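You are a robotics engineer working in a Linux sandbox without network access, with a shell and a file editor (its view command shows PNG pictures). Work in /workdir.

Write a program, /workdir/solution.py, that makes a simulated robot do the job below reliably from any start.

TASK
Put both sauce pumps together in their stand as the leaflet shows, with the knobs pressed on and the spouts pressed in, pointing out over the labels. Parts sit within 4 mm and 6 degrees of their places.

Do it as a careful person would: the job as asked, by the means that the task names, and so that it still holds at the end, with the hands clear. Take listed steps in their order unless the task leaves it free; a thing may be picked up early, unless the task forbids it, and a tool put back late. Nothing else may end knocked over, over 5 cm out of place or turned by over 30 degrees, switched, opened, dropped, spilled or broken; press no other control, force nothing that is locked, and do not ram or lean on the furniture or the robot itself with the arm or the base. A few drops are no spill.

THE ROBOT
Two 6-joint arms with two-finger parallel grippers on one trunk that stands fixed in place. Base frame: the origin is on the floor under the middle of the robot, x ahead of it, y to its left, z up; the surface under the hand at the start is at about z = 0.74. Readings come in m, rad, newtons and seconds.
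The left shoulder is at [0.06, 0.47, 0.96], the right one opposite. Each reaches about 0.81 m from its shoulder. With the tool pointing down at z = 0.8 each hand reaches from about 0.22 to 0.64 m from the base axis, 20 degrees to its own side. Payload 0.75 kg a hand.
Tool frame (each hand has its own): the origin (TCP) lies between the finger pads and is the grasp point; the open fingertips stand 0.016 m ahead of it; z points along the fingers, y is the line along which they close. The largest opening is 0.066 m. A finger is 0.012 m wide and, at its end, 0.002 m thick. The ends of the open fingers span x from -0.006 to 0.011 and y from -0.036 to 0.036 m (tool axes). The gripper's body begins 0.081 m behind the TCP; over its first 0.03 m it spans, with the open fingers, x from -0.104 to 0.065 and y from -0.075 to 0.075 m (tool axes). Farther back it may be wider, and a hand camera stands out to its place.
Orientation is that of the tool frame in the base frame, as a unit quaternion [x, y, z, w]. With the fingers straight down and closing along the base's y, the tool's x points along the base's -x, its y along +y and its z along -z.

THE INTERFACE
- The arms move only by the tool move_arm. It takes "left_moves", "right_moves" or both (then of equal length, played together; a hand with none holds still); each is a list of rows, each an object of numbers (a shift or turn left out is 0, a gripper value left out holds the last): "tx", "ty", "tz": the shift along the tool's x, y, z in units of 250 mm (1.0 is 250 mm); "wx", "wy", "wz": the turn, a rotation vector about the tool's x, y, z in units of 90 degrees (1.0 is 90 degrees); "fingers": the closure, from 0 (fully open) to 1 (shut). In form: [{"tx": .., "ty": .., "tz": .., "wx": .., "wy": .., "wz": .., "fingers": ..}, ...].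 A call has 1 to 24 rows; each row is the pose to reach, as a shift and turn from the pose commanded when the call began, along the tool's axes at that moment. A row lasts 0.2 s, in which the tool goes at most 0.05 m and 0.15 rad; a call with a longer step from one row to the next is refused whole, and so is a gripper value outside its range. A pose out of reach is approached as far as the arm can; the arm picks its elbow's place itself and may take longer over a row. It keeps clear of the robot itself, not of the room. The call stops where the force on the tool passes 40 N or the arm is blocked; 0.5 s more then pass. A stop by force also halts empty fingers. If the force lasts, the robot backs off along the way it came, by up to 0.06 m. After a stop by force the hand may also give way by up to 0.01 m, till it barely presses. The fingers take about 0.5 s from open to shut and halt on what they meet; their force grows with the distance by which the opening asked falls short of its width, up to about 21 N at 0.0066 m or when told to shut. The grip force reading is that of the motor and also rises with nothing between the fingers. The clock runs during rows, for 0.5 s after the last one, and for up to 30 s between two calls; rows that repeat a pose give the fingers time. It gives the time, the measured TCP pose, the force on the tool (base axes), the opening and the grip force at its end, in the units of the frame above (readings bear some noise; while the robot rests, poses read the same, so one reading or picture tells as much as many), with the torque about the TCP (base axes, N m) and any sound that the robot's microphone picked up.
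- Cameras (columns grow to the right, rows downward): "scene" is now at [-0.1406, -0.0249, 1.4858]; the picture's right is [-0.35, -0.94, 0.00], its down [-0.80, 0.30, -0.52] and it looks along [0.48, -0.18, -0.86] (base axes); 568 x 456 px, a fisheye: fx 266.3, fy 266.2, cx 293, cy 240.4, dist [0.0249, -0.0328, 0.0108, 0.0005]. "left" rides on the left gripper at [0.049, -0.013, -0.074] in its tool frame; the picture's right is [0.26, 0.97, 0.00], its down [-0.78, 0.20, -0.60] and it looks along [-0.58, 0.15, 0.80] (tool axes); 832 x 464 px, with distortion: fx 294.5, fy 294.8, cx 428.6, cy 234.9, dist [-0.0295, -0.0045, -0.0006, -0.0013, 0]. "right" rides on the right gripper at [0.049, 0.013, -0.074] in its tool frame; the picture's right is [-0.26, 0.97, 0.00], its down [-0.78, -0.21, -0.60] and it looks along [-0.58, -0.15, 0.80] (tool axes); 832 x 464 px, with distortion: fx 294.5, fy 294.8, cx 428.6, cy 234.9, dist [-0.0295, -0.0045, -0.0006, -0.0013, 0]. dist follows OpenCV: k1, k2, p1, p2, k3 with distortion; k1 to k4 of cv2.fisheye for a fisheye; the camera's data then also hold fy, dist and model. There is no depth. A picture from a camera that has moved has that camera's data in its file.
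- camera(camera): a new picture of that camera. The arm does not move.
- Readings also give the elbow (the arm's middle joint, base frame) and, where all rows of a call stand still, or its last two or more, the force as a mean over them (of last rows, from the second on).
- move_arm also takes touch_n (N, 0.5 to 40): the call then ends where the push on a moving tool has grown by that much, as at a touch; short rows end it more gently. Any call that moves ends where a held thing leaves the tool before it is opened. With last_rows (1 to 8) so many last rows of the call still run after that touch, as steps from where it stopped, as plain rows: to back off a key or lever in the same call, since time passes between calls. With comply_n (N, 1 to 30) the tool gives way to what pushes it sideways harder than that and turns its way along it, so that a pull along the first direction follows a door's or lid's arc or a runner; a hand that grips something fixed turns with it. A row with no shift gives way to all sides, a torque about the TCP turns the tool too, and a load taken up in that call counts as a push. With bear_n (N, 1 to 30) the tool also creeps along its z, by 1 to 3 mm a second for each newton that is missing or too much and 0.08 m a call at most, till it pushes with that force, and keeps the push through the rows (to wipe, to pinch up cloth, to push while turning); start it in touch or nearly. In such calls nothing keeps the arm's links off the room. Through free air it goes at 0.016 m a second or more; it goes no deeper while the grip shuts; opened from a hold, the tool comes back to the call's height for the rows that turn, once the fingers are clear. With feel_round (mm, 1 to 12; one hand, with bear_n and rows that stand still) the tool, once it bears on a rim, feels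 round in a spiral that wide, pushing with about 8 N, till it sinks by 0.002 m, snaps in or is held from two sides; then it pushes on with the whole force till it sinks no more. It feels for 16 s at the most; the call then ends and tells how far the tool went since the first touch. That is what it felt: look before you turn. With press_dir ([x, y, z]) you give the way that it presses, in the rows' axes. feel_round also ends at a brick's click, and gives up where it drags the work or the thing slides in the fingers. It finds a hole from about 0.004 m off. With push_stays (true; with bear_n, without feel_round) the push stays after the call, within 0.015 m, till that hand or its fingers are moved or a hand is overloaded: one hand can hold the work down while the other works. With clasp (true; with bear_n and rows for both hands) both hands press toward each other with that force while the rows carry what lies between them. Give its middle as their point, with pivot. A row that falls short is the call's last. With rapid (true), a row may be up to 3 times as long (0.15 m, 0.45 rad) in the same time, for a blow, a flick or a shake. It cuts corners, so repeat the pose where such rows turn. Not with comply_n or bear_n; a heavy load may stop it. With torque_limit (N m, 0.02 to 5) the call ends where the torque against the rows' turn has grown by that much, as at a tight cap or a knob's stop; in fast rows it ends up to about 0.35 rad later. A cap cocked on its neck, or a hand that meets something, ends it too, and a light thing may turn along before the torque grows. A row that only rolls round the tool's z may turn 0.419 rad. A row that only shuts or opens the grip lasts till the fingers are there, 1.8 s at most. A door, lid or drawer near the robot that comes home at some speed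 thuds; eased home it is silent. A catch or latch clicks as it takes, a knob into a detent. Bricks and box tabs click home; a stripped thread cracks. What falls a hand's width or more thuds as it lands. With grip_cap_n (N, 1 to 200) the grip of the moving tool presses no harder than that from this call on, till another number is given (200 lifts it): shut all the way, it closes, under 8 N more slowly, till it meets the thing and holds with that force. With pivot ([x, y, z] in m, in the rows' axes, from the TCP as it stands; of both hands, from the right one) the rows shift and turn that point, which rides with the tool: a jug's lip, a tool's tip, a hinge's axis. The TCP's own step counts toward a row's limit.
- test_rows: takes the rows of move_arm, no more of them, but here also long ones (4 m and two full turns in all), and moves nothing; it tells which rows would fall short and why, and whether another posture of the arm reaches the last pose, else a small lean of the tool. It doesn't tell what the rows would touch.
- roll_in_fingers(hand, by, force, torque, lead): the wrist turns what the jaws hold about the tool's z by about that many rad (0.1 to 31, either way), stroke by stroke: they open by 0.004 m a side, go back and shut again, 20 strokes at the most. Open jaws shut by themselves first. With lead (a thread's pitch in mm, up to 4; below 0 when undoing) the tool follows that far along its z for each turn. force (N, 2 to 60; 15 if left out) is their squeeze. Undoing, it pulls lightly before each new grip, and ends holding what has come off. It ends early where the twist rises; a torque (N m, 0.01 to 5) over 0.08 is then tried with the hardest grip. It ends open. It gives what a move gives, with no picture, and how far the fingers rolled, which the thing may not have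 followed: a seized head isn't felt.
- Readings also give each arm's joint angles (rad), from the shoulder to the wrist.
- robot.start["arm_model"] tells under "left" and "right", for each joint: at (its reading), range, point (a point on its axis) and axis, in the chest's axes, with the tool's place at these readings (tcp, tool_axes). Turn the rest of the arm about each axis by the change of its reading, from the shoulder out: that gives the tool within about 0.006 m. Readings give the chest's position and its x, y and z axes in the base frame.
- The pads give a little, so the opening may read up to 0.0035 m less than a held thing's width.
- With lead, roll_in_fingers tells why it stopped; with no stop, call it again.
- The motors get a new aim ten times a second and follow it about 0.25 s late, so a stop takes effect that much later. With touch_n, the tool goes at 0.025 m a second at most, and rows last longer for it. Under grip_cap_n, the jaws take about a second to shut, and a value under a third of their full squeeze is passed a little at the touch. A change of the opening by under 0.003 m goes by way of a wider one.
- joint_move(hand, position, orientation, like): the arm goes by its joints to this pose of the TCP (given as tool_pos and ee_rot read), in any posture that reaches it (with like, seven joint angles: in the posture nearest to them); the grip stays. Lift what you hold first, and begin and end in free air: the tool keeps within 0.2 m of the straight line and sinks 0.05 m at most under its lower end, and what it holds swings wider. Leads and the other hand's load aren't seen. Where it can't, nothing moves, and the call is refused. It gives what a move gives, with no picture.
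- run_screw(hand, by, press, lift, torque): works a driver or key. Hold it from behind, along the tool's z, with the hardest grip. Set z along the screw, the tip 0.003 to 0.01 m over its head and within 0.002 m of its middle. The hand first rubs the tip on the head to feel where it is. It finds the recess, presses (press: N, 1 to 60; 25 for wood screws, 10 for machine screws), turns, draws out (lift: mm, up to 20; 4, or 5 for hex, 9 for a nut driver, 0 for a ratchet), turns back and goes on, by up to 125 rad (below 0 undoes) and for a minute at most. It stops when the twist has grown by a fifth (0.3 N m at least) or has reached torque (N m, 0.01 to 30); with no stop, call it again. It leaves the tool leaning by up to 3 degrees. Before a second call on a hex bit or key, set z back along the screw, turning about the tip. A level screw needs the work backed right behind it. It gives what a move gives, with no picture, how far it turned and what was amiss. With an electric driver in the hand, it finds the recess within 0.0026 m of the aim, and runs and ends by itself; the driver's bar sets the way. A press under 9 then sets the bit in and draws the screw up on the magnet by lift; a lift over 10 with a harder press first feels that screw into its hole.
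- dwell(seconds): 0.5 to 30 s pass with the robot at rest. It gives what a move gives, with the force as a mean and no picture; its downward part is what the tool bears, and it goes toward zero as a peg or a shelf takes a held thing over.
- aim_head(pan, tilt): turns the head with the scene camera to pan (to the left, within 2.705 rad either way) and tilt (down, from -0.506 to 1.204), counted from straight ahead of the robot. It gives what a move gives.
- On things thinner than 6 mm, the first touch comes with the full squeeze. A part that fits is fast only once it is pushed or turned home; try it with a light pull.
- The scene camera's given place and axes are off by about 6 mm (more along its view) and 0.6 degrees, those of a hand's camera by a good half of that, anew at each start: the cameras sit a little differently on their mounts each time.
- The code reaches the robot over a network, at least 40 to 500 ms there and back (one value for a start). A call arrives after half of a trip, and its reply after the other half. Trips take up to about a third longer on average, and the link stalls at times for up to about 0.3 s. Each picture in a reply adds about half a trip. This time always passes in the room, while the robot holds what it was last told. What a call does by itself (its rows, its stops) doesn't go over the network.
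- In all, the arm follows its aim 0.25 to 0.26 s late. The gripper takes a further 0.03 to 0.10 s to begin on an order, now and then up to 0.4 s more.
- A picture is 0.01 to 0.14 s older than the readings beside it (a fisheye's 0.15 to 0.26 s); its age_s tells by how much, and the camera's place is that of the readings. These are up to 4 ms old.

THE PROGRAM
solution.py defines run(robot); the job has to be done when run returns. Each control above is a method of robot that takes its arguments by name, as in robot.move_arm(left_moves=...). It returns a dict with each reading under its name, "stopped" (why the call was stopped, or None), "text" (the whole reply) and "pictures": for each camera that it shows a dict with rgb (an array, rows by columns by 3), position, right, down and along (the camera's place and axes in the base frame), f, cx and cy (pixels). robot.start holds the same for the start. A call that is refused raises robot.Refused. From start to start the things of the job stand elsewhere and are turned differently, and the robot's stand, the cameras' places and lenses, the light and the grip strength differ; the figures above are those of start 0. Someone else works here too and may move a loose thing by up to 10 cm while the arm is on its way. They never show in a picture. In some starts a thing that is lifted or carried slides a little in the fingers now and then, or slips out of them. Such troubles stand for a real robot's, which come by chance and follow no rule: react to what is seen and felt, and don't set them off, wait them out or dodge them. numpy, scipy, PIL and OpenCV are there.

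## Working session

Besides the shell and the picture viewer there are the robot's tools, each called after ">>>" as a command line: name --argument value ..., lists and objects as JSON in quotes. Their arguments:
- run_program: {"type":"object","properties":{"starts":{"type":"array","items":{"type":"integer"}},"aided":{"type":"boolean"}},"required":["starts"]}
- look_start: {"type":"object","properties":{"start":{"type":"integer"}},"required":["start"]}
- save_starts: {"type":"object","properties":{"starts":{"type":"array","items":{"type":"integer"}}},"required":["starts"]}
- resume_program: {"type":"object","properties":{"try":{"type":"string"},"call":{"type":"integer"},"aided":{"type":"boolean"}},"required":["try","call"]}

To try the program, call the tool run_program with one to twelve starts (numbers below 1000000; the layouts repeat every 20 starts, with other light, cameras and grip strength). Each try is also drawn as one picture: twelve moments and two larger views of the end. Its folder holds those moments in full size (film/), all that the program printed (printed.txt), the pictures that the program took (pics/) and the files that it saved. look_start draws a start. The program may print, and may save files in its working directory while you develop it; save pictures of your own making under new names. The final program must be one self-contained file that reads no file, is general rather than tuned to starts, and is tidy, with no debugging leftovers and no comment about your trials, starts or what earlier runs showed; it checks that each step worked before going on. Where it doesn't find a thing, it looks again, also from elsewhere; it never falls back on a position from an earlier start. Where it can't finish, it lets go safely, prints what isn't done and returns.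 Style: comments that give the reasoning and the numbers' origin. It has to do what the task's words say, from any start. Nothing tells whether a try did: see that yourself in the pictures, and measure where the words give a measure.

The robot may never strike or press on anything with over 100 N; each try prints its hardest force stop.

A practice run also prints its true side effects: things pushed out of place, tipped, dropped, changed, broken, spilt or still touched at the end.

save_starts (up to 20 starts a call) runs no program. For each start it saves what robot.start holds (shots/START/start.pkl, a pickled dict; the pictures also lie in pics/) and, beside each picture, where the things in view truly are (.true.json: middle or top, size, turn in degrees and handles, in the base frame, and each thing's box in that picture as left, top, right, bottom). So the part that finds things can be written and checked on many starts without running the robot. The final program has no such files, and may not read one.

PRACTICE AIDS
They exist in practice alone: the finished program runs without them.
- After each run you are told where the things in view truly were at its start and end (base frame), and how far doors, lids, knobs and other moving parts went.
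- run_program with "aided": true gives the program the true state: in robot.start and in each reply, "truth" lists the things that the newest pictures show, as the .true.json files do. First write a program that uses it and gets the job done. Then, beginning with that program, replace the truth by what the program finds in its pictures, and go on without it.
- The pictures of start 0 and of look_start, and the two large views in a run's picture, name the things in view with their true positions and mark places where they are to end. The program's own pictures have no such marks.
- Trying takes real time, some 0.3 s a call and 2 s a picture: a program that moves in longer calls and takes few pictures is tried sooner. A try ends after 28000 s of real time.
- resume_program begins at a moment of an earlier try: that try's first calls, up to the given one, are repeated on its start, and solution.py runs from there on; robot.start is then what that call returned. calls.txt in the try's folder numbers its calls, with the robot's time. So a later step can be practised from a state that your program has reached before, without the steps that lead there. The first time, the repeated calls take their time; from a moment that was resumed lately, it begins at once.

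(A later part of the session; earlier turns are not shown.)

```bash
cd /workdir; cp -r dev /tmp/dev_backup6; cat dev/a_head.py dev/h_work.py
```

```text
import contextlib
import copy
import functools
from collections import namedtuple

import cv2
import numpy as np
from scipy.linalg import block_diag
from scipy.spatial import cKDTree
from scipy.spatial.transform import Rotation

MM = 0.001
DEG = np.pi / 180
UP = np.array([0.0, 0.0, 1.0])


# ---------------------------------------------------------------------------
# Poses: 4 x 4 matrices. A twist is a shift and a rotation vector, both along
# the axes of the outer frame, the turn being about the pose's own origin.
# ---------------------------------------------------------------------------

def turn(vector):
    return cv2.Rodrigues(np.asarray(vector, float))[0]


def pose(position=(0, 0, 0), axes=None, yaw=0.0):
    T = np.eye(4)
    T[:3, :3] = turn(UP * yaw) if axes is None else axes
    T[:3, 3] = position
    return T


def inv(T):
    return pose(-T[:3, :3].T @ T[:3, 3], T[:3, :3].T)


def apply(T, points):
    return np.asarray(points) @ T[:3, :3].T + T[:3, 3]


def nudged(T, twist):
    return pose(T[:3, 3] + twist[:3], turn(twist[3:]) @ T[:3, :3])


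def shifted(T, shift):
    return pose(T[:3, 3] + shift, T[:3, :3])


def twist_between(A, B):
    return np.r_[B[:3, 3] - A[:3, 3], Rotation.from_matrix(B[:3, :3] @ A[:3, :3].T).as_rotvec()]


def spread(xy, z, tilt, yaw):
    """Standard deviations of a pose, from millimetres and degrees."""
    return np.array([xy * MM, xy * MM, z * MM, tilt * DEG, tilt * DEG, yaw * DEG])


def yaw_of(T):
    return np.arctan2(T[1, 0], T[0, 0])


def tilt_of(T):
    return np.arccos(np.clip(T[2, 2], -1, 1))


def wrap(angle):
    return (angle + np.pi) % (2 * np.pi) - np.pi


def unit(v):
    return v / np.maximum(np.linalg.norm(v, axis=-1, keepdims=True), 1e-15)


def norm(v):
    return float(np.linalg.norm(v))

# ---------------------------------------------------------------------------
# Getting about, and finding things again.
# ---------------------------------------------------------------------------

def travel(bench, arm, goal):
    """Go to a pose by a clear way."""
    way = Room(bench, arm).route(goal, 15 * MM) or Room(bench, arm).route(goal, 8 * MM)
    if way is None:
        make_room(bench, arm)
        way = Room(bench, arm).route(goal, 8 * MM) or Room(bench, arm).route(goal, 4 * MM)
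    if way is None:
        raise NoWay(f"the {arm.side} hand finds no clear way")
    arm.move(*way)


def parking(arm):
    return pose(arm.shoulder + [0.3, -0.15 * arm.outward, 0.04], tool_axes(0, 0))


def make_room(bench, arm):
    """Park the other hand, if it is empty and can get away."""
    other = arm.partner
    note('making room')  # dev
    way = Room(bench, other).route(parking(other), 5 * MM)
    if way is not None and other.held is None:
        other.move(*way)


def withdraw(bench, arm):
    """Stop pushing, and go straight up till the hand and its load are clear of everything."""
    arm.relax()
    for _ in range(5):
        if Room(bench, arm, other_poses=[]).clearance(arm.tool.T, arm.gap, arm.held) < 10 * MM:
            arm.lift(0.03)


def watch(bench, arms, point, slope=28 * DEG, distance=0.3, other_poses=None):
    """Send the best placed of these hands where its camera sees a point; return that arm."""
    _, goal, arm = min((plan_watch(bench, arm, point, slope, distance, other_poses) + (arm,) for arm in arms),
                       key=lambda plan: plan[0])
    if goal is None:
        make_room(bench, arm)
        goal = plan_watch(bench, arm, point, slope, distance)[1]
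    if goal is None:
        raise NoWay("no hand finds a place to watch from")
    if span(arm.tool.T, goal) > 0.015:
        travel(bench, arm, goal)
    if arm.opening < OPEN:
        arm.fingers(OPEN)
    return arm


def watch_both(bench, point, slope=28 * DEG):
    """Both hands see a point from the side; the nearer one backs off first."""
    arms = sorted(bench.idle(), key=lambda arm: norm(arm.tool.at - point))
    return [watch(bench, [arm], point, slope) for arm in arms]


def well(bench, part):
    """The middle of the mouth of the jar that a part goes into."""
    return apply(bench.stand.T, bench.parts["jar", part.side].seat[:3, 3]) + UP * 0.1


def find_stand(bench):
    """Find the stand after it has moved: from the head, else with a hand from above."""
    stand = bench.stand
    for arm in bench.idle():
        travel(bench, arm, parking(arm))
    for arm in [None] + bench.idle():
        if arm is not None:
            watch(bench, [arm], stand.at, 55 * DEG, 0.36)
        if bench.find_stand(bench.scene_view() if arm is None else arm.view()):
            # The head's picture is coarse, and a hand's shows only a part of the table well.
            arm = watch(bench, bench.idle(), stand.at + UP * 0.05, 55 * DEG)
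            trials = [stand.T @ pose(yaw=yaw) for yaw in np.arange(-6, 7, 3) * DEG]
            shifts = grid((0.03, 0.003), (0.03, 0.003), (0, 1))
            if bench.hunt([arm.view()], stand, trials, shifts, spread(3, 0.01, 0.01, 3)):
                return True
    return False


def floor_under(bench, points):
    """The points of the table, or of a tray's floor 4 mm above it, under some points."""
    inside = [(np.abs(apply(inv(tray.T), points) - tray.mesh.middle)[..., :2] < [0.162, 0.132]).all(-1)
              for tray in bench.trays.values()]
    return points * [1, 1, 0] + np.multiply.outer(TABLE + 4 * MM * np.any(inside, axis=0), UP)


def in_barrel(bench, part):
    """Look down the barrel for the ball or the spring; each hides the bright ring that it rests on."""
    mouth = part.gates[0].at()
    bench.look([watch(bench, bench.idle(), mouth, 90 * DEG, 0.18)], mouth, [bench.stand])
    view, radius = bench.views[0], {"ball": 6.3, "spring": 10.5}[part.kind]
    rings = np.array(lathe([(14.7, 88), (12.5, 60), (radius, part.seat[2, 3] / MM)])) * MM
    rim, wall, ring = np.median(sample(view.image, view.project(apply(part.base.T, rings))).mean(2), axis=1)
    note('  ring', round((ring - wall) / (rim - wall), 2))  # dev
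    # From the dark wall (0) to the rim (1), a bare ring measures 0.45 to 0.9, a hidden one under 0.25.
    return ring < wall + 0.38 * (rim - wall)


def find_at_seat(bench, part):
    """Find a part in its seat, or stuck on the way into it."""
    part.parent, part.local = part.base, part.seat
    if part.facts.drop:
        return in_barrel(bench, part)
    arms = [watch(bench, [arm], well(bench, part), 40 * DEG) for arm in bench.idle()]
    bench.look(arms, well(bench, part), [bench.stand])
    trials = [part.base.T @ nudged(part.seat, np.r_[UP * rise, tilt, 0])
              for rise in np.arange(0, part.gates[0].rise() + 0.01, 0.02) for tilt in grid(*[(7 * DEG, 6.99 * DEG)] * 2)]
    shifts = grid((0.006, 0.002), (0.006, 0.002), (0.01, 0.002))
    return bench.hunt(bench.views, part, trials, shifts, spread(2, 2, 4, 4))


def views_of(bench, point):
    """Pictures of a point from each of three slopes that a hand can get to.

    The stand and the known parts are left out of them, as their edges would pass for a lost part's."""
    views = []
    for slope in np.array([75, 52, 32]) * DEG:
        with contextlib.suppress(NoWay):
            arm = watch(bench, bench.idle(), point + UP * 0.015, slope, 0.28)
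            bench.look([arm], point)
            arm.leave_behind(bench.views[0])
            views += bench.views
    dump_views(bench, views, point)  # dev
    for view in views:
        view.blank([t for t in bench.fixtures() if t not in bench.trays.values()])
    return views


def find_near(bench, views, part, centre, reach, least):
    """Try a part in each way that it can rest, in tiles of 80 mm: within one, it shows much the same edges."""
    tiles = floor_under(bench, centre + grid((reach, 0.0799), (reach, 0.0799), (0, 1)))
    # It may also stand on a nest, a rim or a lid, which are about 10 mm high.
    ways = [(0.01, np.eye(3))] + [(0, axes) for axes in (np.eye(3), *part.facts.lies)]
    trials = [T for tile in tiles for height, axes in ways
              for T in resting(part, tile + UP * height, [axes], 15 if part.facts.turns or abs(axes[2, 2]) < 0.99 else 360)]
    doubt = spread(3, 3, 6, 6)
    if not bench.hunt(views, part, trials, grid((0.04, 0.004), (0.04, 0.004), (0, 1)), doubt, least=0.2):
        return False
    # A part that lies may lean on something.
    middle = pose(apply(part.T, part.mesh.middle))
    tips = grid(*[(12 * DEG * (not part.upright()), 11.99 * DEG)] * 3)
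    trials = [nudged(middle, np.r_[0, 0, 0, tip]) @ inv(middle) @ part.T for tip in tips]
    return bench.hunt(views, part, trials, grid(*[(6 * MM, 1.49 * MM)] * 3), doubt, least=least)


def find_part(bench, part):
    """Find a part that has slipped or been moved: near where it was, then all over the table."""
    last = floor_under(bench, apply(part.T, part.mesh.middle))
    middle = (bench.trays["left"].at + bench.trays["right"].at) / 2
    if norm((last - well(bench, part))[:2]) < 0.06 and find_at_seat(bench, part):
        return True
    part.rest_on(None)
    for centre in (last, part.tray.at, middle - [0.15, 0, 0], middle, 2 * middle - part.tray.at):
        views = views_of(bench, centre)
        # A fair match close by may be only a corner of the part, so it takes a good one to look no farther.
        if views and (find_near(bench, views, part, centre, 0, 0.6) or find_near(bench, views, part, centre, 0.08, 0.4)):
            part.doubt = spread(2, 1, 2, 3)
            return True
    return False


def find_in_fingers(bench, part):
    """Find a held part that has slid along the pads or swung about the line between them."""
    grip = part.parent
    bench.look(list(bench.arms.values()), grip.at)
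    trials = [grip.T @ pose(axes=turn([0, swing, 0])) @ part.local for swing in np.arange(-120, 121, 5) * DEG]
    shifts = grid((0.016, 0.001), (0, 1), (0.02, 0.001)) @ grip.T[:3, :3].T
    return bench.hunt(bench.views, part, trials, shifts, spread(1.5, 1.5, 3, 3))


def recover(bench):
    """After a mishap: get the hands clear and find what has gone missing."""
    for arm in bench.arms.values():
        withdraw(bench, arm)
    if bench.stand.lost:
        if not find_stand(bench):
            raise Trouble("the stand is not to be found")
        bench.stand.lost = False
        if not any(part.parent is bench.stand for part in bench.parts.values()):
            pull_stand(bench)
    for part in bench.parts.values():
        arm = bench.holder(part)
        if arm and not find_in_fingers(bench, part) and part.lost:
            put_aside(bench, arm)
        if part.lost and not bench.holder(part) and not find_part(bench, part):
            raise Trouble(f"the {part.name} is not to be found")
        part.lost = False


def persist(bench, step, *arguments):
    """Do a step; after a mishap, take stock and do it again from where things then are."""
    failures = 0
    for attempt in range(14):
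        try:
            if attempt:
                recover(bench)
            return step(bench, *arguments)
        except Missing as missing:
            note('TROUBLE', attempt, missing)  # dev
            note(traceback.format_exc(-3)); truth_now(bench)  # dev
            missing.thing.lost = True
        except Trouble as trouble:
            note('TROUBLE', attempt, trouble)  # dev
            note(traceback.format_exc(-3)); truth_now(bench)  # dev
            failures += 1
            if failures > 4:
                raise
    raise Trouble("things keep going missing")


# ---------------------------------------------------------------------------
# The stand. Where it is set out, the arms reach it only at full stretch, so it
# is drawn near for the work and pushed back afterward.
# ---------------------------------------------------------------------------

def work_place(bench):
    """Where both hands reach both wells nearly upright: midway between the trays, near the robot."""
    corners = [apply(tray.T, [-0.12, -0.13 * bench.arms[side].outward, 0]) for side, tray in bench.trays.items()]
    return pose((0.40, (corners[0][1] + corners[1][1]) / 2, TABLE))


def near_enough(T, goal, distance, angle):
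    off = twist_between(T, goal)
    return norm(off[:2]) < distance and abs(off[5]) < angle


def drag(bench, arm, goal):
    """Slide the pinched stand over the table.

    It slides at about 17 N, and at 13 N with some of its weight taken off.
    Each step keeps the lead that the last one needed."""
    stand, lead = bench.stand, None
    most = np.array([0.02, 0.008, 0, 0, 0, 5 * DEG])
    for _ in range(25):
        if near_enough(stand.T, goal, 8 * MM, 3 * DEG):
            break
        step = np.clip(twist_between(stand.T, goal), -most, most)
        lead = arm.lead_for(11 * unit(step[:3]) + 6 * UP, step) if lead is None else arm.lead()
        arm.aim(arm.ramp(nudged(stand.T, step) @ inv(stand.local), lead))
        note('  pull', tw(twist_between(stand.T, goal)), arm.reply[arm.side + '_ft_force'], arm.lead() * 1000)  # dev


def find_slid_stand(bench):
    """Look where the stand has got to; it may have slipped in the fingers by a centimetre or two."""
    arms = watch_both(bench, bench.stand.at + UP * 0.11)
    bench.look(arms, bench.stand.at, [bench.stand], {bench.stand: spread(10, 0.01, 0.01, 5)}, (24, 12, 5, 3))


def pull_stand(bench):
    """Draw the stand to the work place by one of its walls."""
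    stand, place = bench.stand, work_place(bench)
    note('stand off', tw(twist_between(stand.T, place)))  # dev
    if near_enough(stand.T, place, 0.02, 8 * DEG):
        return
    arm, hold, width, goal = plan_pull(bench, place)
    note('pull', arm.side, width)  # dev
    travel(bench, arm, arm.within_reach(backed(stand.T @ hold, 0.08)))
    bench.look([arm], stand.at, [stand], {stand: 3 * LEVEL})
    arm.opening = min(OPEN, width + 0.024)
    arm.move(shifted(stand.T @ hold, UP * 0.03))
    bench.look([arm], stand.at, [stand])
    arm.reach(stand.T @ hold, aside=3 * MM, height=3 * MM)
    arm.fingers(0)
    note('gap', arm.gap)  # dev
    stand.rest_on(arm.tool)
    try:
        # The wall is wider across where it is pinched askew.
        if not -6 * MM < arm.gap - width < 18 * MM:
            raise Missing(stand)
        drag(bench, arm, goal)
    finally:
        stand.rest_on(None)
        stand.T = pose((*stand.at[:2], TABLE), yaw=yaw_of(stand.T))
        arm.relax()
        arm.fingers(width + 0.024)
        arm.lift(0.04)
    find_slid_stand(bench)
    if not near_enough(stand.T, place, 0.02, 8 * DEG):
        raise Trouble("the stand is not at the work place")


def push_stand(bench, home):
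    """Slide the stand back to its place between both hands, each with a finger round a front corner."""
    stand, arms = bench.stand, list(bench.arms.values())
    note('push', tw(twist_between(stand.T, home)))  # dev
    if near_enough(stand.T, home, 0.04, 25 * DEG):
        return
    corners, holds = [np.array([-62, 100 * arm.outward, 28]) * MM for arm in arms], []
    for arm, corner in zip(arms, corners):
< truncated lines 368-378 >
..., 0, 0]), stand.T @ hold, step=0.01)
    # Well within the 5 cm and 30 degrees allowed, and no farther than the arms easily reach.
    goal = pose(home[:3, 3] - [0.015, 0, 0], yaw=np.clip(0, *(yaw_of(home) + np.array([-20, 20]) * DEG)))
    most = np.array([0.012, 0.008, 0, 0, 0, 6 * DEG])
    try:
        for _ in range(30):
            step = np.clip(twist_between(stand.T, goal), -most, most)
            if step[0] < 5 * MM:
                break
            # With the pumps it slides at about 20 N. Pressing inward as well keeps the fingers
            # round the corners, and spares the soft waist joints.
            arms[0].aim(*[arm.ramp(nudged(stand.T, step) @ hold, arm.lead_for(np.array([10, -8 * arm.outward, 0]), step))
                          for arm, hold in zip(arms, holds)])
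            left, right = (apply(arm.tool.T @ inv(hold), corner) for arm, hold, corner in zip(arms, holds, corners))
            front = pose((*(left + right)[:2] / 2, TABLE), yaw=np.arctan2(*(left - right)[1::-1]) - np.pi / 2)
            stand.T = front @ pose((-corners[0][0], 0, 0))
            note('  push', tw(twist_between(stand.T, goal))[[0, 1, 5]], 'width', round(norm(left - right) * 1000), 'z', np.array([left[2], right[2]]) * 1000 - 740, *[np.array(arm.reply[arm.side + '_ft_force']) for arm in arms])  # dev
    finally:
        for arm in arms:
            arm.relax()
        for arm, beside in zip(arms, clear):
            arm.move(stand.T @ beside)
    find_slid_stand(bench)
    note('pushed', tw(twist_between(stand.T, home)))  # dev
    if not near_enough(stand.T, home, 0.04, 25 * DEG):
        raise Trouble("the stand is not back in its place")


# ---------------------------------------------------------------------------
# The parts.
# ---------------------------------------------------------------------------

# A held part mostly slides along the pads and swings about the line between them.
SLIDING = np.array([2 * MM, 0.8 * MM, 2 * MM, 1 * DEG, 3 * DEG, 1 * DEG])


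def grasp(bench, part, plan):
    """Come down on a part, looking at it twice on the way, and close the fingers on it."""
    arm, hold, width, _ = plan
    travel(bench, arm, arm.within_reach(backed(part.T @ hold, 0.06)))
    bench.look([arm], part.at, [part], {part: part.doubt})
    arm.opening, arm.width = min(OPEN, width + APPROACH), width
    arm.move(arm.within_reach(backed(part.T @ hold, 0.02)))
    bench.look([arm], part.at, [part], {part: part.doubt})
    arm.reach(part.T @ hold, aside=2 * MM, height=1.5 * MM)
    note('at grasp', tw(twist_between(part.T @ hold, arm.tool.T)))  # dev
    arm.fingers(0)
    note('gap', arm.gap, 'moved', tw(twist_between(part.T @ hold, arm.tool.T)))  # dev
    # The pads give, so the opening reads about 1 mm less than the part is wide.
    if abs(arm.gap - width + 1 * MM) > 3 * MM:
        arm.fingers(max(arm.gap, width) + PARTING)
        raise Missing(part)


def take(bench, part, plan):
    """Pick a part up, and lift it clear of what is round it."""
    arm = plan.arm
    grasp(bench, part, plan)
    # A part that lay may swing down as it is lifted; one that is stuck in its seat has to leave it.
    lay = not part.upright()
    rise = 0.09 if lay else 0.035
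    if part.parent is part.base:
        rise = max(rise, part.gates[0].rise() + 0.02)
    part.rest_on(Thing("grip", None, pose(PAD), arm.tool))
    # The fingers have centred the part between them.
    part.local = shifted(part.local, [0, -apply(part.local @ plan.hold, PAD)[1], 0])
    arm.held = part
    arm.lift(rise)
    note('lifted, gap', arm.gap)  # dev
    if lay:
        bench.look([arm], part.at, [part], {part.parent: SLIDING})


def let_go(arm, parent):
    """Open the fingers a little and draw them off upward."""
    part, arm.held = arm.held, None
    part.rest_on(parent)
    arm.fingers(arm.width + PARTING)
    arm.lift(0.04)


def set_down(bench, arm, above, floor):
    """Take the tool to a pose above the table, then down to the height `floor` or till its load rests."""
    travel(bench, arm, above)
    bench.look([arm], floor_under(bench, arm.tool.at))
    arm.lower(shifted(above, UP * (floor - above[2, 3])), 8 * MM)
    arm.relax()
    let_go(arm, None)


def put_aside(bench, arm):
    """Put the held part on the free strip of table, however it hangs in the fingers."""
    spot = min(spare_spots(bench), key=lambda spot: norm(spot - arm.shoulder))
    set_down(bench, arm, pose(spot + UP * 0.12, tool_axes(0, 0)), TABLE + 0.018)


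def turn_over(bench, part):
    """Put a part down where, and so that, a hand can take it better."""
    plan = plan_standing(bench, part) or plan_laying(bench, part)
    if plan is not None:
        arm = plan.arm
        note('turn over', arm.side, plan.goal[:3, 3], np.degrees([tilt_of(plan.goal), yaw_of(plan.goal), np.pi - tilt_of(part.T @ plan.hold), np.pi - tilt_of(plan.goal @ plan.hold)]), apply(plan.hold, PAD) * 1000)  # dev
        if arm.held is None:
            take(bench, part, plan)
        travel(bench, arm, shifted(plan.goal, UP * 0.03) @ inv(part.T) @ arm.tool.T)
        bench.look([arm], part.at, [part], {part.parent: SLIDING})
        T = plan.goal @ inv(part.T) @ arm.tool.T
        # The goal is 3.5 mm above the table; aimed 1.5 mm too deep, the part is set down lightly.
        set_down(bench, arm, shifted(T, UP * 0.02), T[2, 3] - 5 * MM)
    elif bench.holder(part):
        put_aside(bench, bench.holder(part))
    else:
        raise Trouble(f"no hand can take the {part.name}")


class Fitting:
    """A held part on its way to its seat, with the other hand's camera watching."""

    def __init__(self, bench, arm, spin):
        self.bench, self.arm, self.part, self.spin = bench, arm, arm.held, spin

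    def offset(self, gate):
        return self.part.at - gate.at()

    def tool_at(self, gate, height):
        """The tool's pose with the part square to its seat and at a height over the gate."""
        axes = self.part.base.T[:3, :3] @ turn(UP * self.spin)
        return pose(gate.at() + axes[:, 2] * height, axes) @ inv(self.part.T) @ self.arm.tool.T

    def look(self, gate):
        bench, part = self.bench, self.part
        bench.look([self.arm, self.arm.partner], gate.at(), [bench.stand, part], {part.parent: SLIDING}, (16, 7, 3))
        if not part.facts.turns:
            self.spin = yaw_of(inv(part.base.T) @ part.T)
        note('  seen', self.offset(gate) * 1000, tw(twist_between(part.base.T @ pose(yaw=self.spin), part.T))[3:], 'pad', apply(inv(part.T) @ self.arm.tool.T, PAD) * 1000)  # dev

    def press(self):
        """Push harder and harder till the part snaps home, as it does at 5 to 18 N."""
        arm = self.arm
        for force in range(7, 27, 3):
            if arm.snapped:
                break
            arm.aim([arm.q + arm.lead_for(-UP * force)] * 3)
            note('  press', force, self.offset(self.part.gates[-1]) * 1000, arm.force())  # dev

    def enter(self, gate):
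        """Take the part through a gate, and from the last one on to its seat.

        Where it lands on the rim, it is drawn back and lined up again."""
        arm, facts, last = self.arm, self.part.facts, gate is self.part.gates[-1]
        # Aimed 2 mm too deep, a part is set down with about 2 N.
        depth = gate.rise() - (facts.drop or -2 * MM) if last else gate.depth + 4 * MM
        for _ in range(4):
            if self.offset(gate)[2] < 4 * MM:
                arm.lift(7 * MM - self.offset(gate)[2])
            arm.lower(self.tool_at(gate, 7 * MM), 0.018)
            self.look(gate)
            arm.reach(self.tool_at(gate, 4 * MM), aside=1 * MM, height=2 * MM)
            arm.lower(self.tool_at(gate, -min(depth, 7 * MM)), 7 * MM)
            if depth > 7 * MM and self.offset(gate)[2] < -2 * MM and not arm.snapped:
                arm.lower(self.tool_at(gate, -depth), 0.012)
            if facts.snaps and self.offset(gate)[2] < -1.5 * MM:
                self.press()
            if last and not facts.drop:
                arm.relax()
            if arm.snapped:
                return
            self.look(gate)
            # The ball has 4.5 mm of room in the barrel; the rest cannot be so deep unless they are in.
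            if self.offset(gate)[2] < -gate.depth and norm(self.offset(gate)[:2]) < (4 if gate.depth < 0 else 6) * MM:
                return
        raise Trouble(f"the {self.part.name} does not enter the {gate.thing.name}")

    def carry_out(self):
        bench, arm, part, first = self.bench, self.arm, self.part, self.part.gates[0]
        travel(bench, arm, self.tool_at(first, 0.025))
        self.look(first)
        arm.snapped = False
        try:
            for gate in part.gates:
                self.enter(gate)
        except Trouble:
            # Once it has snapped in, lifting the part would pull the pump apart.
            if not arm.snapped or arm.held is None:
                raise
        note('  above seat', (part.at - apply(part.base.T, part.seat[:3, 3])) * 1000)  # dev
        part.snapped = arm.snapped
        part.T = part.base.T @ part.seat
        let_go(arm, part.base)


def misplaced(part):
    """Whether a part is off its seat by more than the task's 4 mm and 6 degrees, less a margin."""
    off = twist_between(part.seat, part.local)
    askew = part.facts.turns > 0 and abs(off[5]) > 4 * DEG
    # A snap shows better than a picture that a part is home.
    return askew or not part.snapped and (norm(off[:3]) > 3 * MM or norm(off[3:5]) > 5 * DEG)


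def swivel(bench, part):
    """Turn a part straight that has snapped in askew."""
    plan = best_of(moves(bench, part, part.facts.grips[:1], [(0, part.base.T @ part.seat)], 0.02), 5 * MM)[1]
    if plan is None:
        raise Trouble(f"no hand can turn the {part.name}")
    arm = plan.arm
    grasp(bench, part, plan)
    turned = part.T @ pose(yaw=-twist_between(part.seat, part.local)[5])
    note('swivel', arm.side, tw(twist_between(part.seat, part.local)))  # dev
    try:
        arm.move(turned @ inv(part.T) @ arm.tool.T)
    finally:
        part.local = part.seat
        arm.fingers(plan.width + PARTING)
    arm.lift(0.04)


def look_over(bench, parts):
    """Measure from both sides where some parts of one pump are."""
    middle, slope = well(bench, parts[0]), 28 * DEG
    spout = next((part for part in parts if part.kind == "spout"), None)
    if spout is not None:  # its turn shows best from higher up, with the nozzle between the fingers
        middle, slope = apply(spout.base.T @ spout.seat, spout.mesh.middle), 45 * DEG
    doubts = {part: spread(1.5, 2, 2, 2 if part.facts.turns else 0.01) for part in parts}
    found = bench.look(watch_both(bench, middle, slope), middle, [bench.stand, *parts], doubts | {bench.stand: LEVEL})
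    # The stem matches however the spout is turned, and makes up to half of its edges.
    if spout is not None and support(found, spout)[0] < 0.55:
        trials = [spout.T @ pose(yaw=yaw) for yaw in np.arange(0, 360, 6) * DEG]
        bench.hunt(bench.views, spout, trials, np.zeros((1, 3)), spread(1.5, 2, 2, 8))
    for part in parts:
        part.doubt = doubts[part]
        note('  placed', part.name, tw(twist_between(part.seat, part.local)), np.array(support(found, part)))  # dev


def inspect(bench, part):
    """See that a part sits in its place: from the side, or down the barrel if it is hidden in it."""
    if not part.facts.drop:
        look_over(bench, [part])
    elif not in_barrel(bench, part):
        raise Missing(part)
    if misplaced(part):
        raise Trouble(f"the {part.name} does not sit right")


def assemble(bench, part):
    """Bring a part from where it is to its place."""
    note('=====', part.name)  # dev
    if part.snapped and misplaced(part):
        swivel(bench, part)
    elif part.parent is not part.base or misplaced(part):
        plan = plan_fitting(bench, part)
        if plan is None:
            turn_over(bench, part)
            raise Missing(part)
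        arm, hold, _, goal = plan
        note('plan', arm.side, 'lean', np.degrees(np.arccos(-hold[2, 2])).round(), arm.inverse(part.T @ hold), arm.inverse(goal @ hold))  # dev
        rises = np.linspace(0, part.gates[0].rise() + 0.05 - part.facts.drop, 4)
        watch(bench, [arm.partner], well(bench, part),
              other_poses=[arm.tool.T] + [shifted(goal @ hold, UP * rise) for rise in rises])
        if arm.held is None:
            take(bench, part, plan)
        Fitting(bench, arm, yaw_of(inv(part.base.T) @ goal)).carry_out()
    inspect(bench, part)
    truth_now(bench)  # dev
    part.done = True
    save(bench)  # dev


# ---------------------------------------------------------------------------
# The job.
# ---------------------------------------------------------------------------

def get_bearings(bench):
    """Survey the bench; if something does not show, look from elsewhere."""
    for aside in (0, 0.04, -0.04):
        try:
            return bench.survey(aside)
        except (Trouble, bench.robot.Refused) as trouble:
            note('TROUBLE survey', trouble)  # dev
            last = trouble
    raise last


def check_pumps(bench):
    """Look at both pumps once more, with every part that shows free to be out of its place."""
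    for side in COLOURS:
        parts = [bench.parts[kind, side] for kind in ("jar", "lid", "spout", "knob")]
        look_over(bench, parts)
        for part in parts:
            part.done = not misplaced(part)
            if part.snapped and not part.done:
                assemble(bench, part)


def stand_down(bench):
    """Put down what a hand still holds, and take both hands away."""
    for arm in bench.arms.values():
        try:
            withdraw(bench, arm)
            if arm.held is not None:
                put_aside(bench, arm)
            travel(bench, arm, parking(arm))
        except (Trouble, bench.robot.Refused) as trouble:
            print(f"The {arm.side} hand is not parked: {trouble}.")


def attempt(bench, step, *arguments):
    """A step that the job can go on without."""
    try:
        persist(bench, step, *arguments)
    except Trouble as trouble:
        print(f"Going on, though {trouble}.")
        recover(bench)


def run(robot):
    bench = Bench(robot)
    try:
        if not restore(bench): get_bearings(bench); bench.home = bench.stand.T; attempt(bench, pull_stand)  # dev
        home = bench.home; save(bench)  # dev
        #final get_bearings(bench)
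        #final home = bench.stand.T
        #final attempt(bench, pull_stand)
        for part in bench.parts.values():
            if part.done: continue  # dev
            persist(bench, assemble, part)
        attempt(bench, push_stand, home)
        persist(bench, check_pumps)
    except (Trouble, robot.Refused) as trouble:
        print(f"Stopped: {trouble}.")
    stand_down(bench)
    left = [part.name for part in bench.parts.values() if not part.done]
    print("Not in place: " + ", ".join(left) + "." if left else "Both pumps are together.")
```

```bash
cd /workdir; cat /tmp/dry2.py; cat /tmp/rs.sh; cat /tmp/drop.py; cat /tmp/ed.py; cat dev/n.sh
```

```text
exec(open('/tmp/dry.py').read().split("if __name__")[0]); exec(open('/workdir/dev/h_work.py').read())
import os; V=int(os.environ.get('V',0)); W=[0]
def note(*a):
    if a[0] in ('making room','plan','pushed','turn over') or V>1: print(*a)
def save(b): pass
def truth_now(b): pass
def tw(v): return np.r_[np.asarray(v[:3]) / MM, np.asarray(v[3:]) / DEG]
def setT(arm,T):
    Tm=arm.forward(arm.inverse(T))[0]
    r=arm.reply|{arm.side+'_tool_pos':Tm[:3,3],arm.side+'_ee_rot':Rotation.from_matrix(Tm[:3,:3]).as_quat(),arm.side+'_mean force':np.zeros(3)}
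    for a in B.arms.values(): a.read(r)
def follow(self,path):
    setT(self,self.forward(path[-1])[0]); self.fingers(self.opening,True)
def fingers(self,o,keep=False):
    self.opening=o; g=o if o>0 else (self.gap if keep else W[0]); r=self.reply|{self.side+'_finger_gap':g}
    for a in B.arms.values(): a.read(r)
def strive(self,goal,lead):
    setT(self,goal); M.append((self.ease(goal),Room(B,self).clearance(shifted(goal,[-.01,0,0]),0)))
M=[]
Arm.aim=lambda s,*a,**k:None; Arm.follow=follow; Arm.fingers=fingers; Bench.look=lambda *a:[]; Bench.hunt=lambda *a:True; Bench.views=[]; Arm.ramp=strive
def press(self): self.arm.snapped=True
Fitting.press=press; in_barrel=lambda *a:True; support=lambda *a:(1,100)
oroute=Room.route
def route(self,goal,m):
    t0=time.time(); r=oroute(self,goal,m)
    if r is None: print('   NO ROUTE',self.arm.side,m); return
    if V: print('   route',self.arm.side,[p[:3,3].round(2).tolist() for p in [self.arm.tool.T]+r],'end clr %.0f'%(1000*self.clearance(goal,self.arm.gap,self.arm.held)),'ease %.2f'%self.arm.ease(goal),al(goal),'%.1fs'%(time.time()-t0))
    return r
Room.route=route
if __name__=='__main__':
  for i in map(int,sys.argv[2:]):
    B=b=bench(i); home=b.stand.T; b.stand.T=work_place(b); print(i,home[:2,3],round(yaw_of(home)/DEG),b.stand.at); t0=time.time()
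    for a in b.arms.values(): setT(a,pose((0.36,0.25*a.outward-0.05,0.99),tool_axes(0,0)))
    for part in b.parts.values():
        if sys.argv[1]=='all': W[0]=part.facts.grips[0][1]-.001; print(part.name,end=' '); assemble(b,part)
        else: part.parent=part.base; part.local=part.seat; part.done=True
    W[0]=0; M.clear(); watch_both(b,b.stand.at+UP*.1)
    try: push_stand(b,home)
    except Trouble as e: print(e)
    print(len(M),np.min(M,0)*[1,1000]); check_pumps(b); stand_down(b)
    print('%.0fs'%(time.time()-t0))
#!/bin/sh
# summary of the recoveries in runs: rs.sh pattern
for d in /workdir/runs/$1*; do echo ${d##*/}; grep -h "DROP\|TROUBLE\|turn over\|hunt [^s]\|hunt sp\|  all [a-z]\|swivel\|nudge" $d/notes.txt | grep -v "Trouble:" | sed 's/ t=[0-9]* r=[0-9]*//; s/ of the//g; s/ pump//g; s/ trials \[[^]]*\]//; s/is not where it was/missing/; s/  */ /g; s/\[ /[/g' | awk -v n=${2:-40} '{ if ($0 ~ /hunt/) {h=$0} else { if (h!="") print h; h=""; if ($2=="all") { $1=""; if ($0!=last) print $0; last=$0} else print } } END {if (h!="") print h}' | cut -c1-140 | head -${2:-40}; done


_travel = travel
RNG = [None]; DROPPED = set(); PROB = 0.25; PICK = None; TIP = 0.22
def travel(bench, arm, goal):
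    part = arm.held
    if RNG[0] is None: RNG[0] = np.random.default_rng(int(bench.robot.start['pictures']['scene']['rgb'].sum()) + 1)
    rng = RNG[0]
    if part is not None and part.name not in DROPPED:
        DROPPED.add(part.name)
        if rng.random() < (PROB if PICK is None else PICK.get(part.kind, 0)):
            for _ in range(20):
                a = rng.uniform(0, 6.28); tip = TIP * rng.uniform(.5, 1.5) * (part.kind != 'jar')
                T = nudged(arm.tool.T, np.r_[rng.normal(0, .006, 2), rng.uniform(0.003, .02), tip * np.cos(a), tip * np.sin(a), 0])
                if arm.ease(T) > 0 and Room(bench, arm).clearance(T, arm.gap, part) > 5 * MM:
                    arm.move(T); break
            note('DROP', part.name, part.at * 1000, 'tilt', round(tilt_of(part.T) / DEG))
            arm.held = None; arm.fingers(arm.gap + 0.008); arm.aim([arm.q] * 3)
            arm.held = part; arm.fingers(0)
    _travel(bench, arm, goal)
def sub(f, a, b, n=1):
    f='/workdir/dev/'+f
    s=open(f).read(); assert s.count(a)>=1, (f,a); open(f,'w').write(s.replace(a,b) if n==0 else s.replace(a,b,n))
def between(f, a, b, new):
    f='/workdir/dev/'+f
    s=open(f).read(); i=s.index(a); j=len(s) if b is None else s.index(b,i); open(f,'w').write(s[:i]+new+s[j:])
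#!/bin/bash
# n.sh run from to [-v pattern] : notes of a run between two call numbers, compact
awk -v a=$2 -v b=$3 '/^\[[0-9]+ t=/{n=substr($1,2)+0} (n>=a && n<=b)' /workdir/runs/$1/notes.txt | sed -E 's/ t=[0-9]+ r=[0-9]+//; s/ sd \[[^]]*\]//; s/  +/ /g; s/\[ /[/g; s/ \]/]/g; s/ of the (.)[a-z]* pump/-\1/g; s/([0-9]\.[0-9])[0-9]\b/\1/g' | grep -vE "${4:-^\$}"
```

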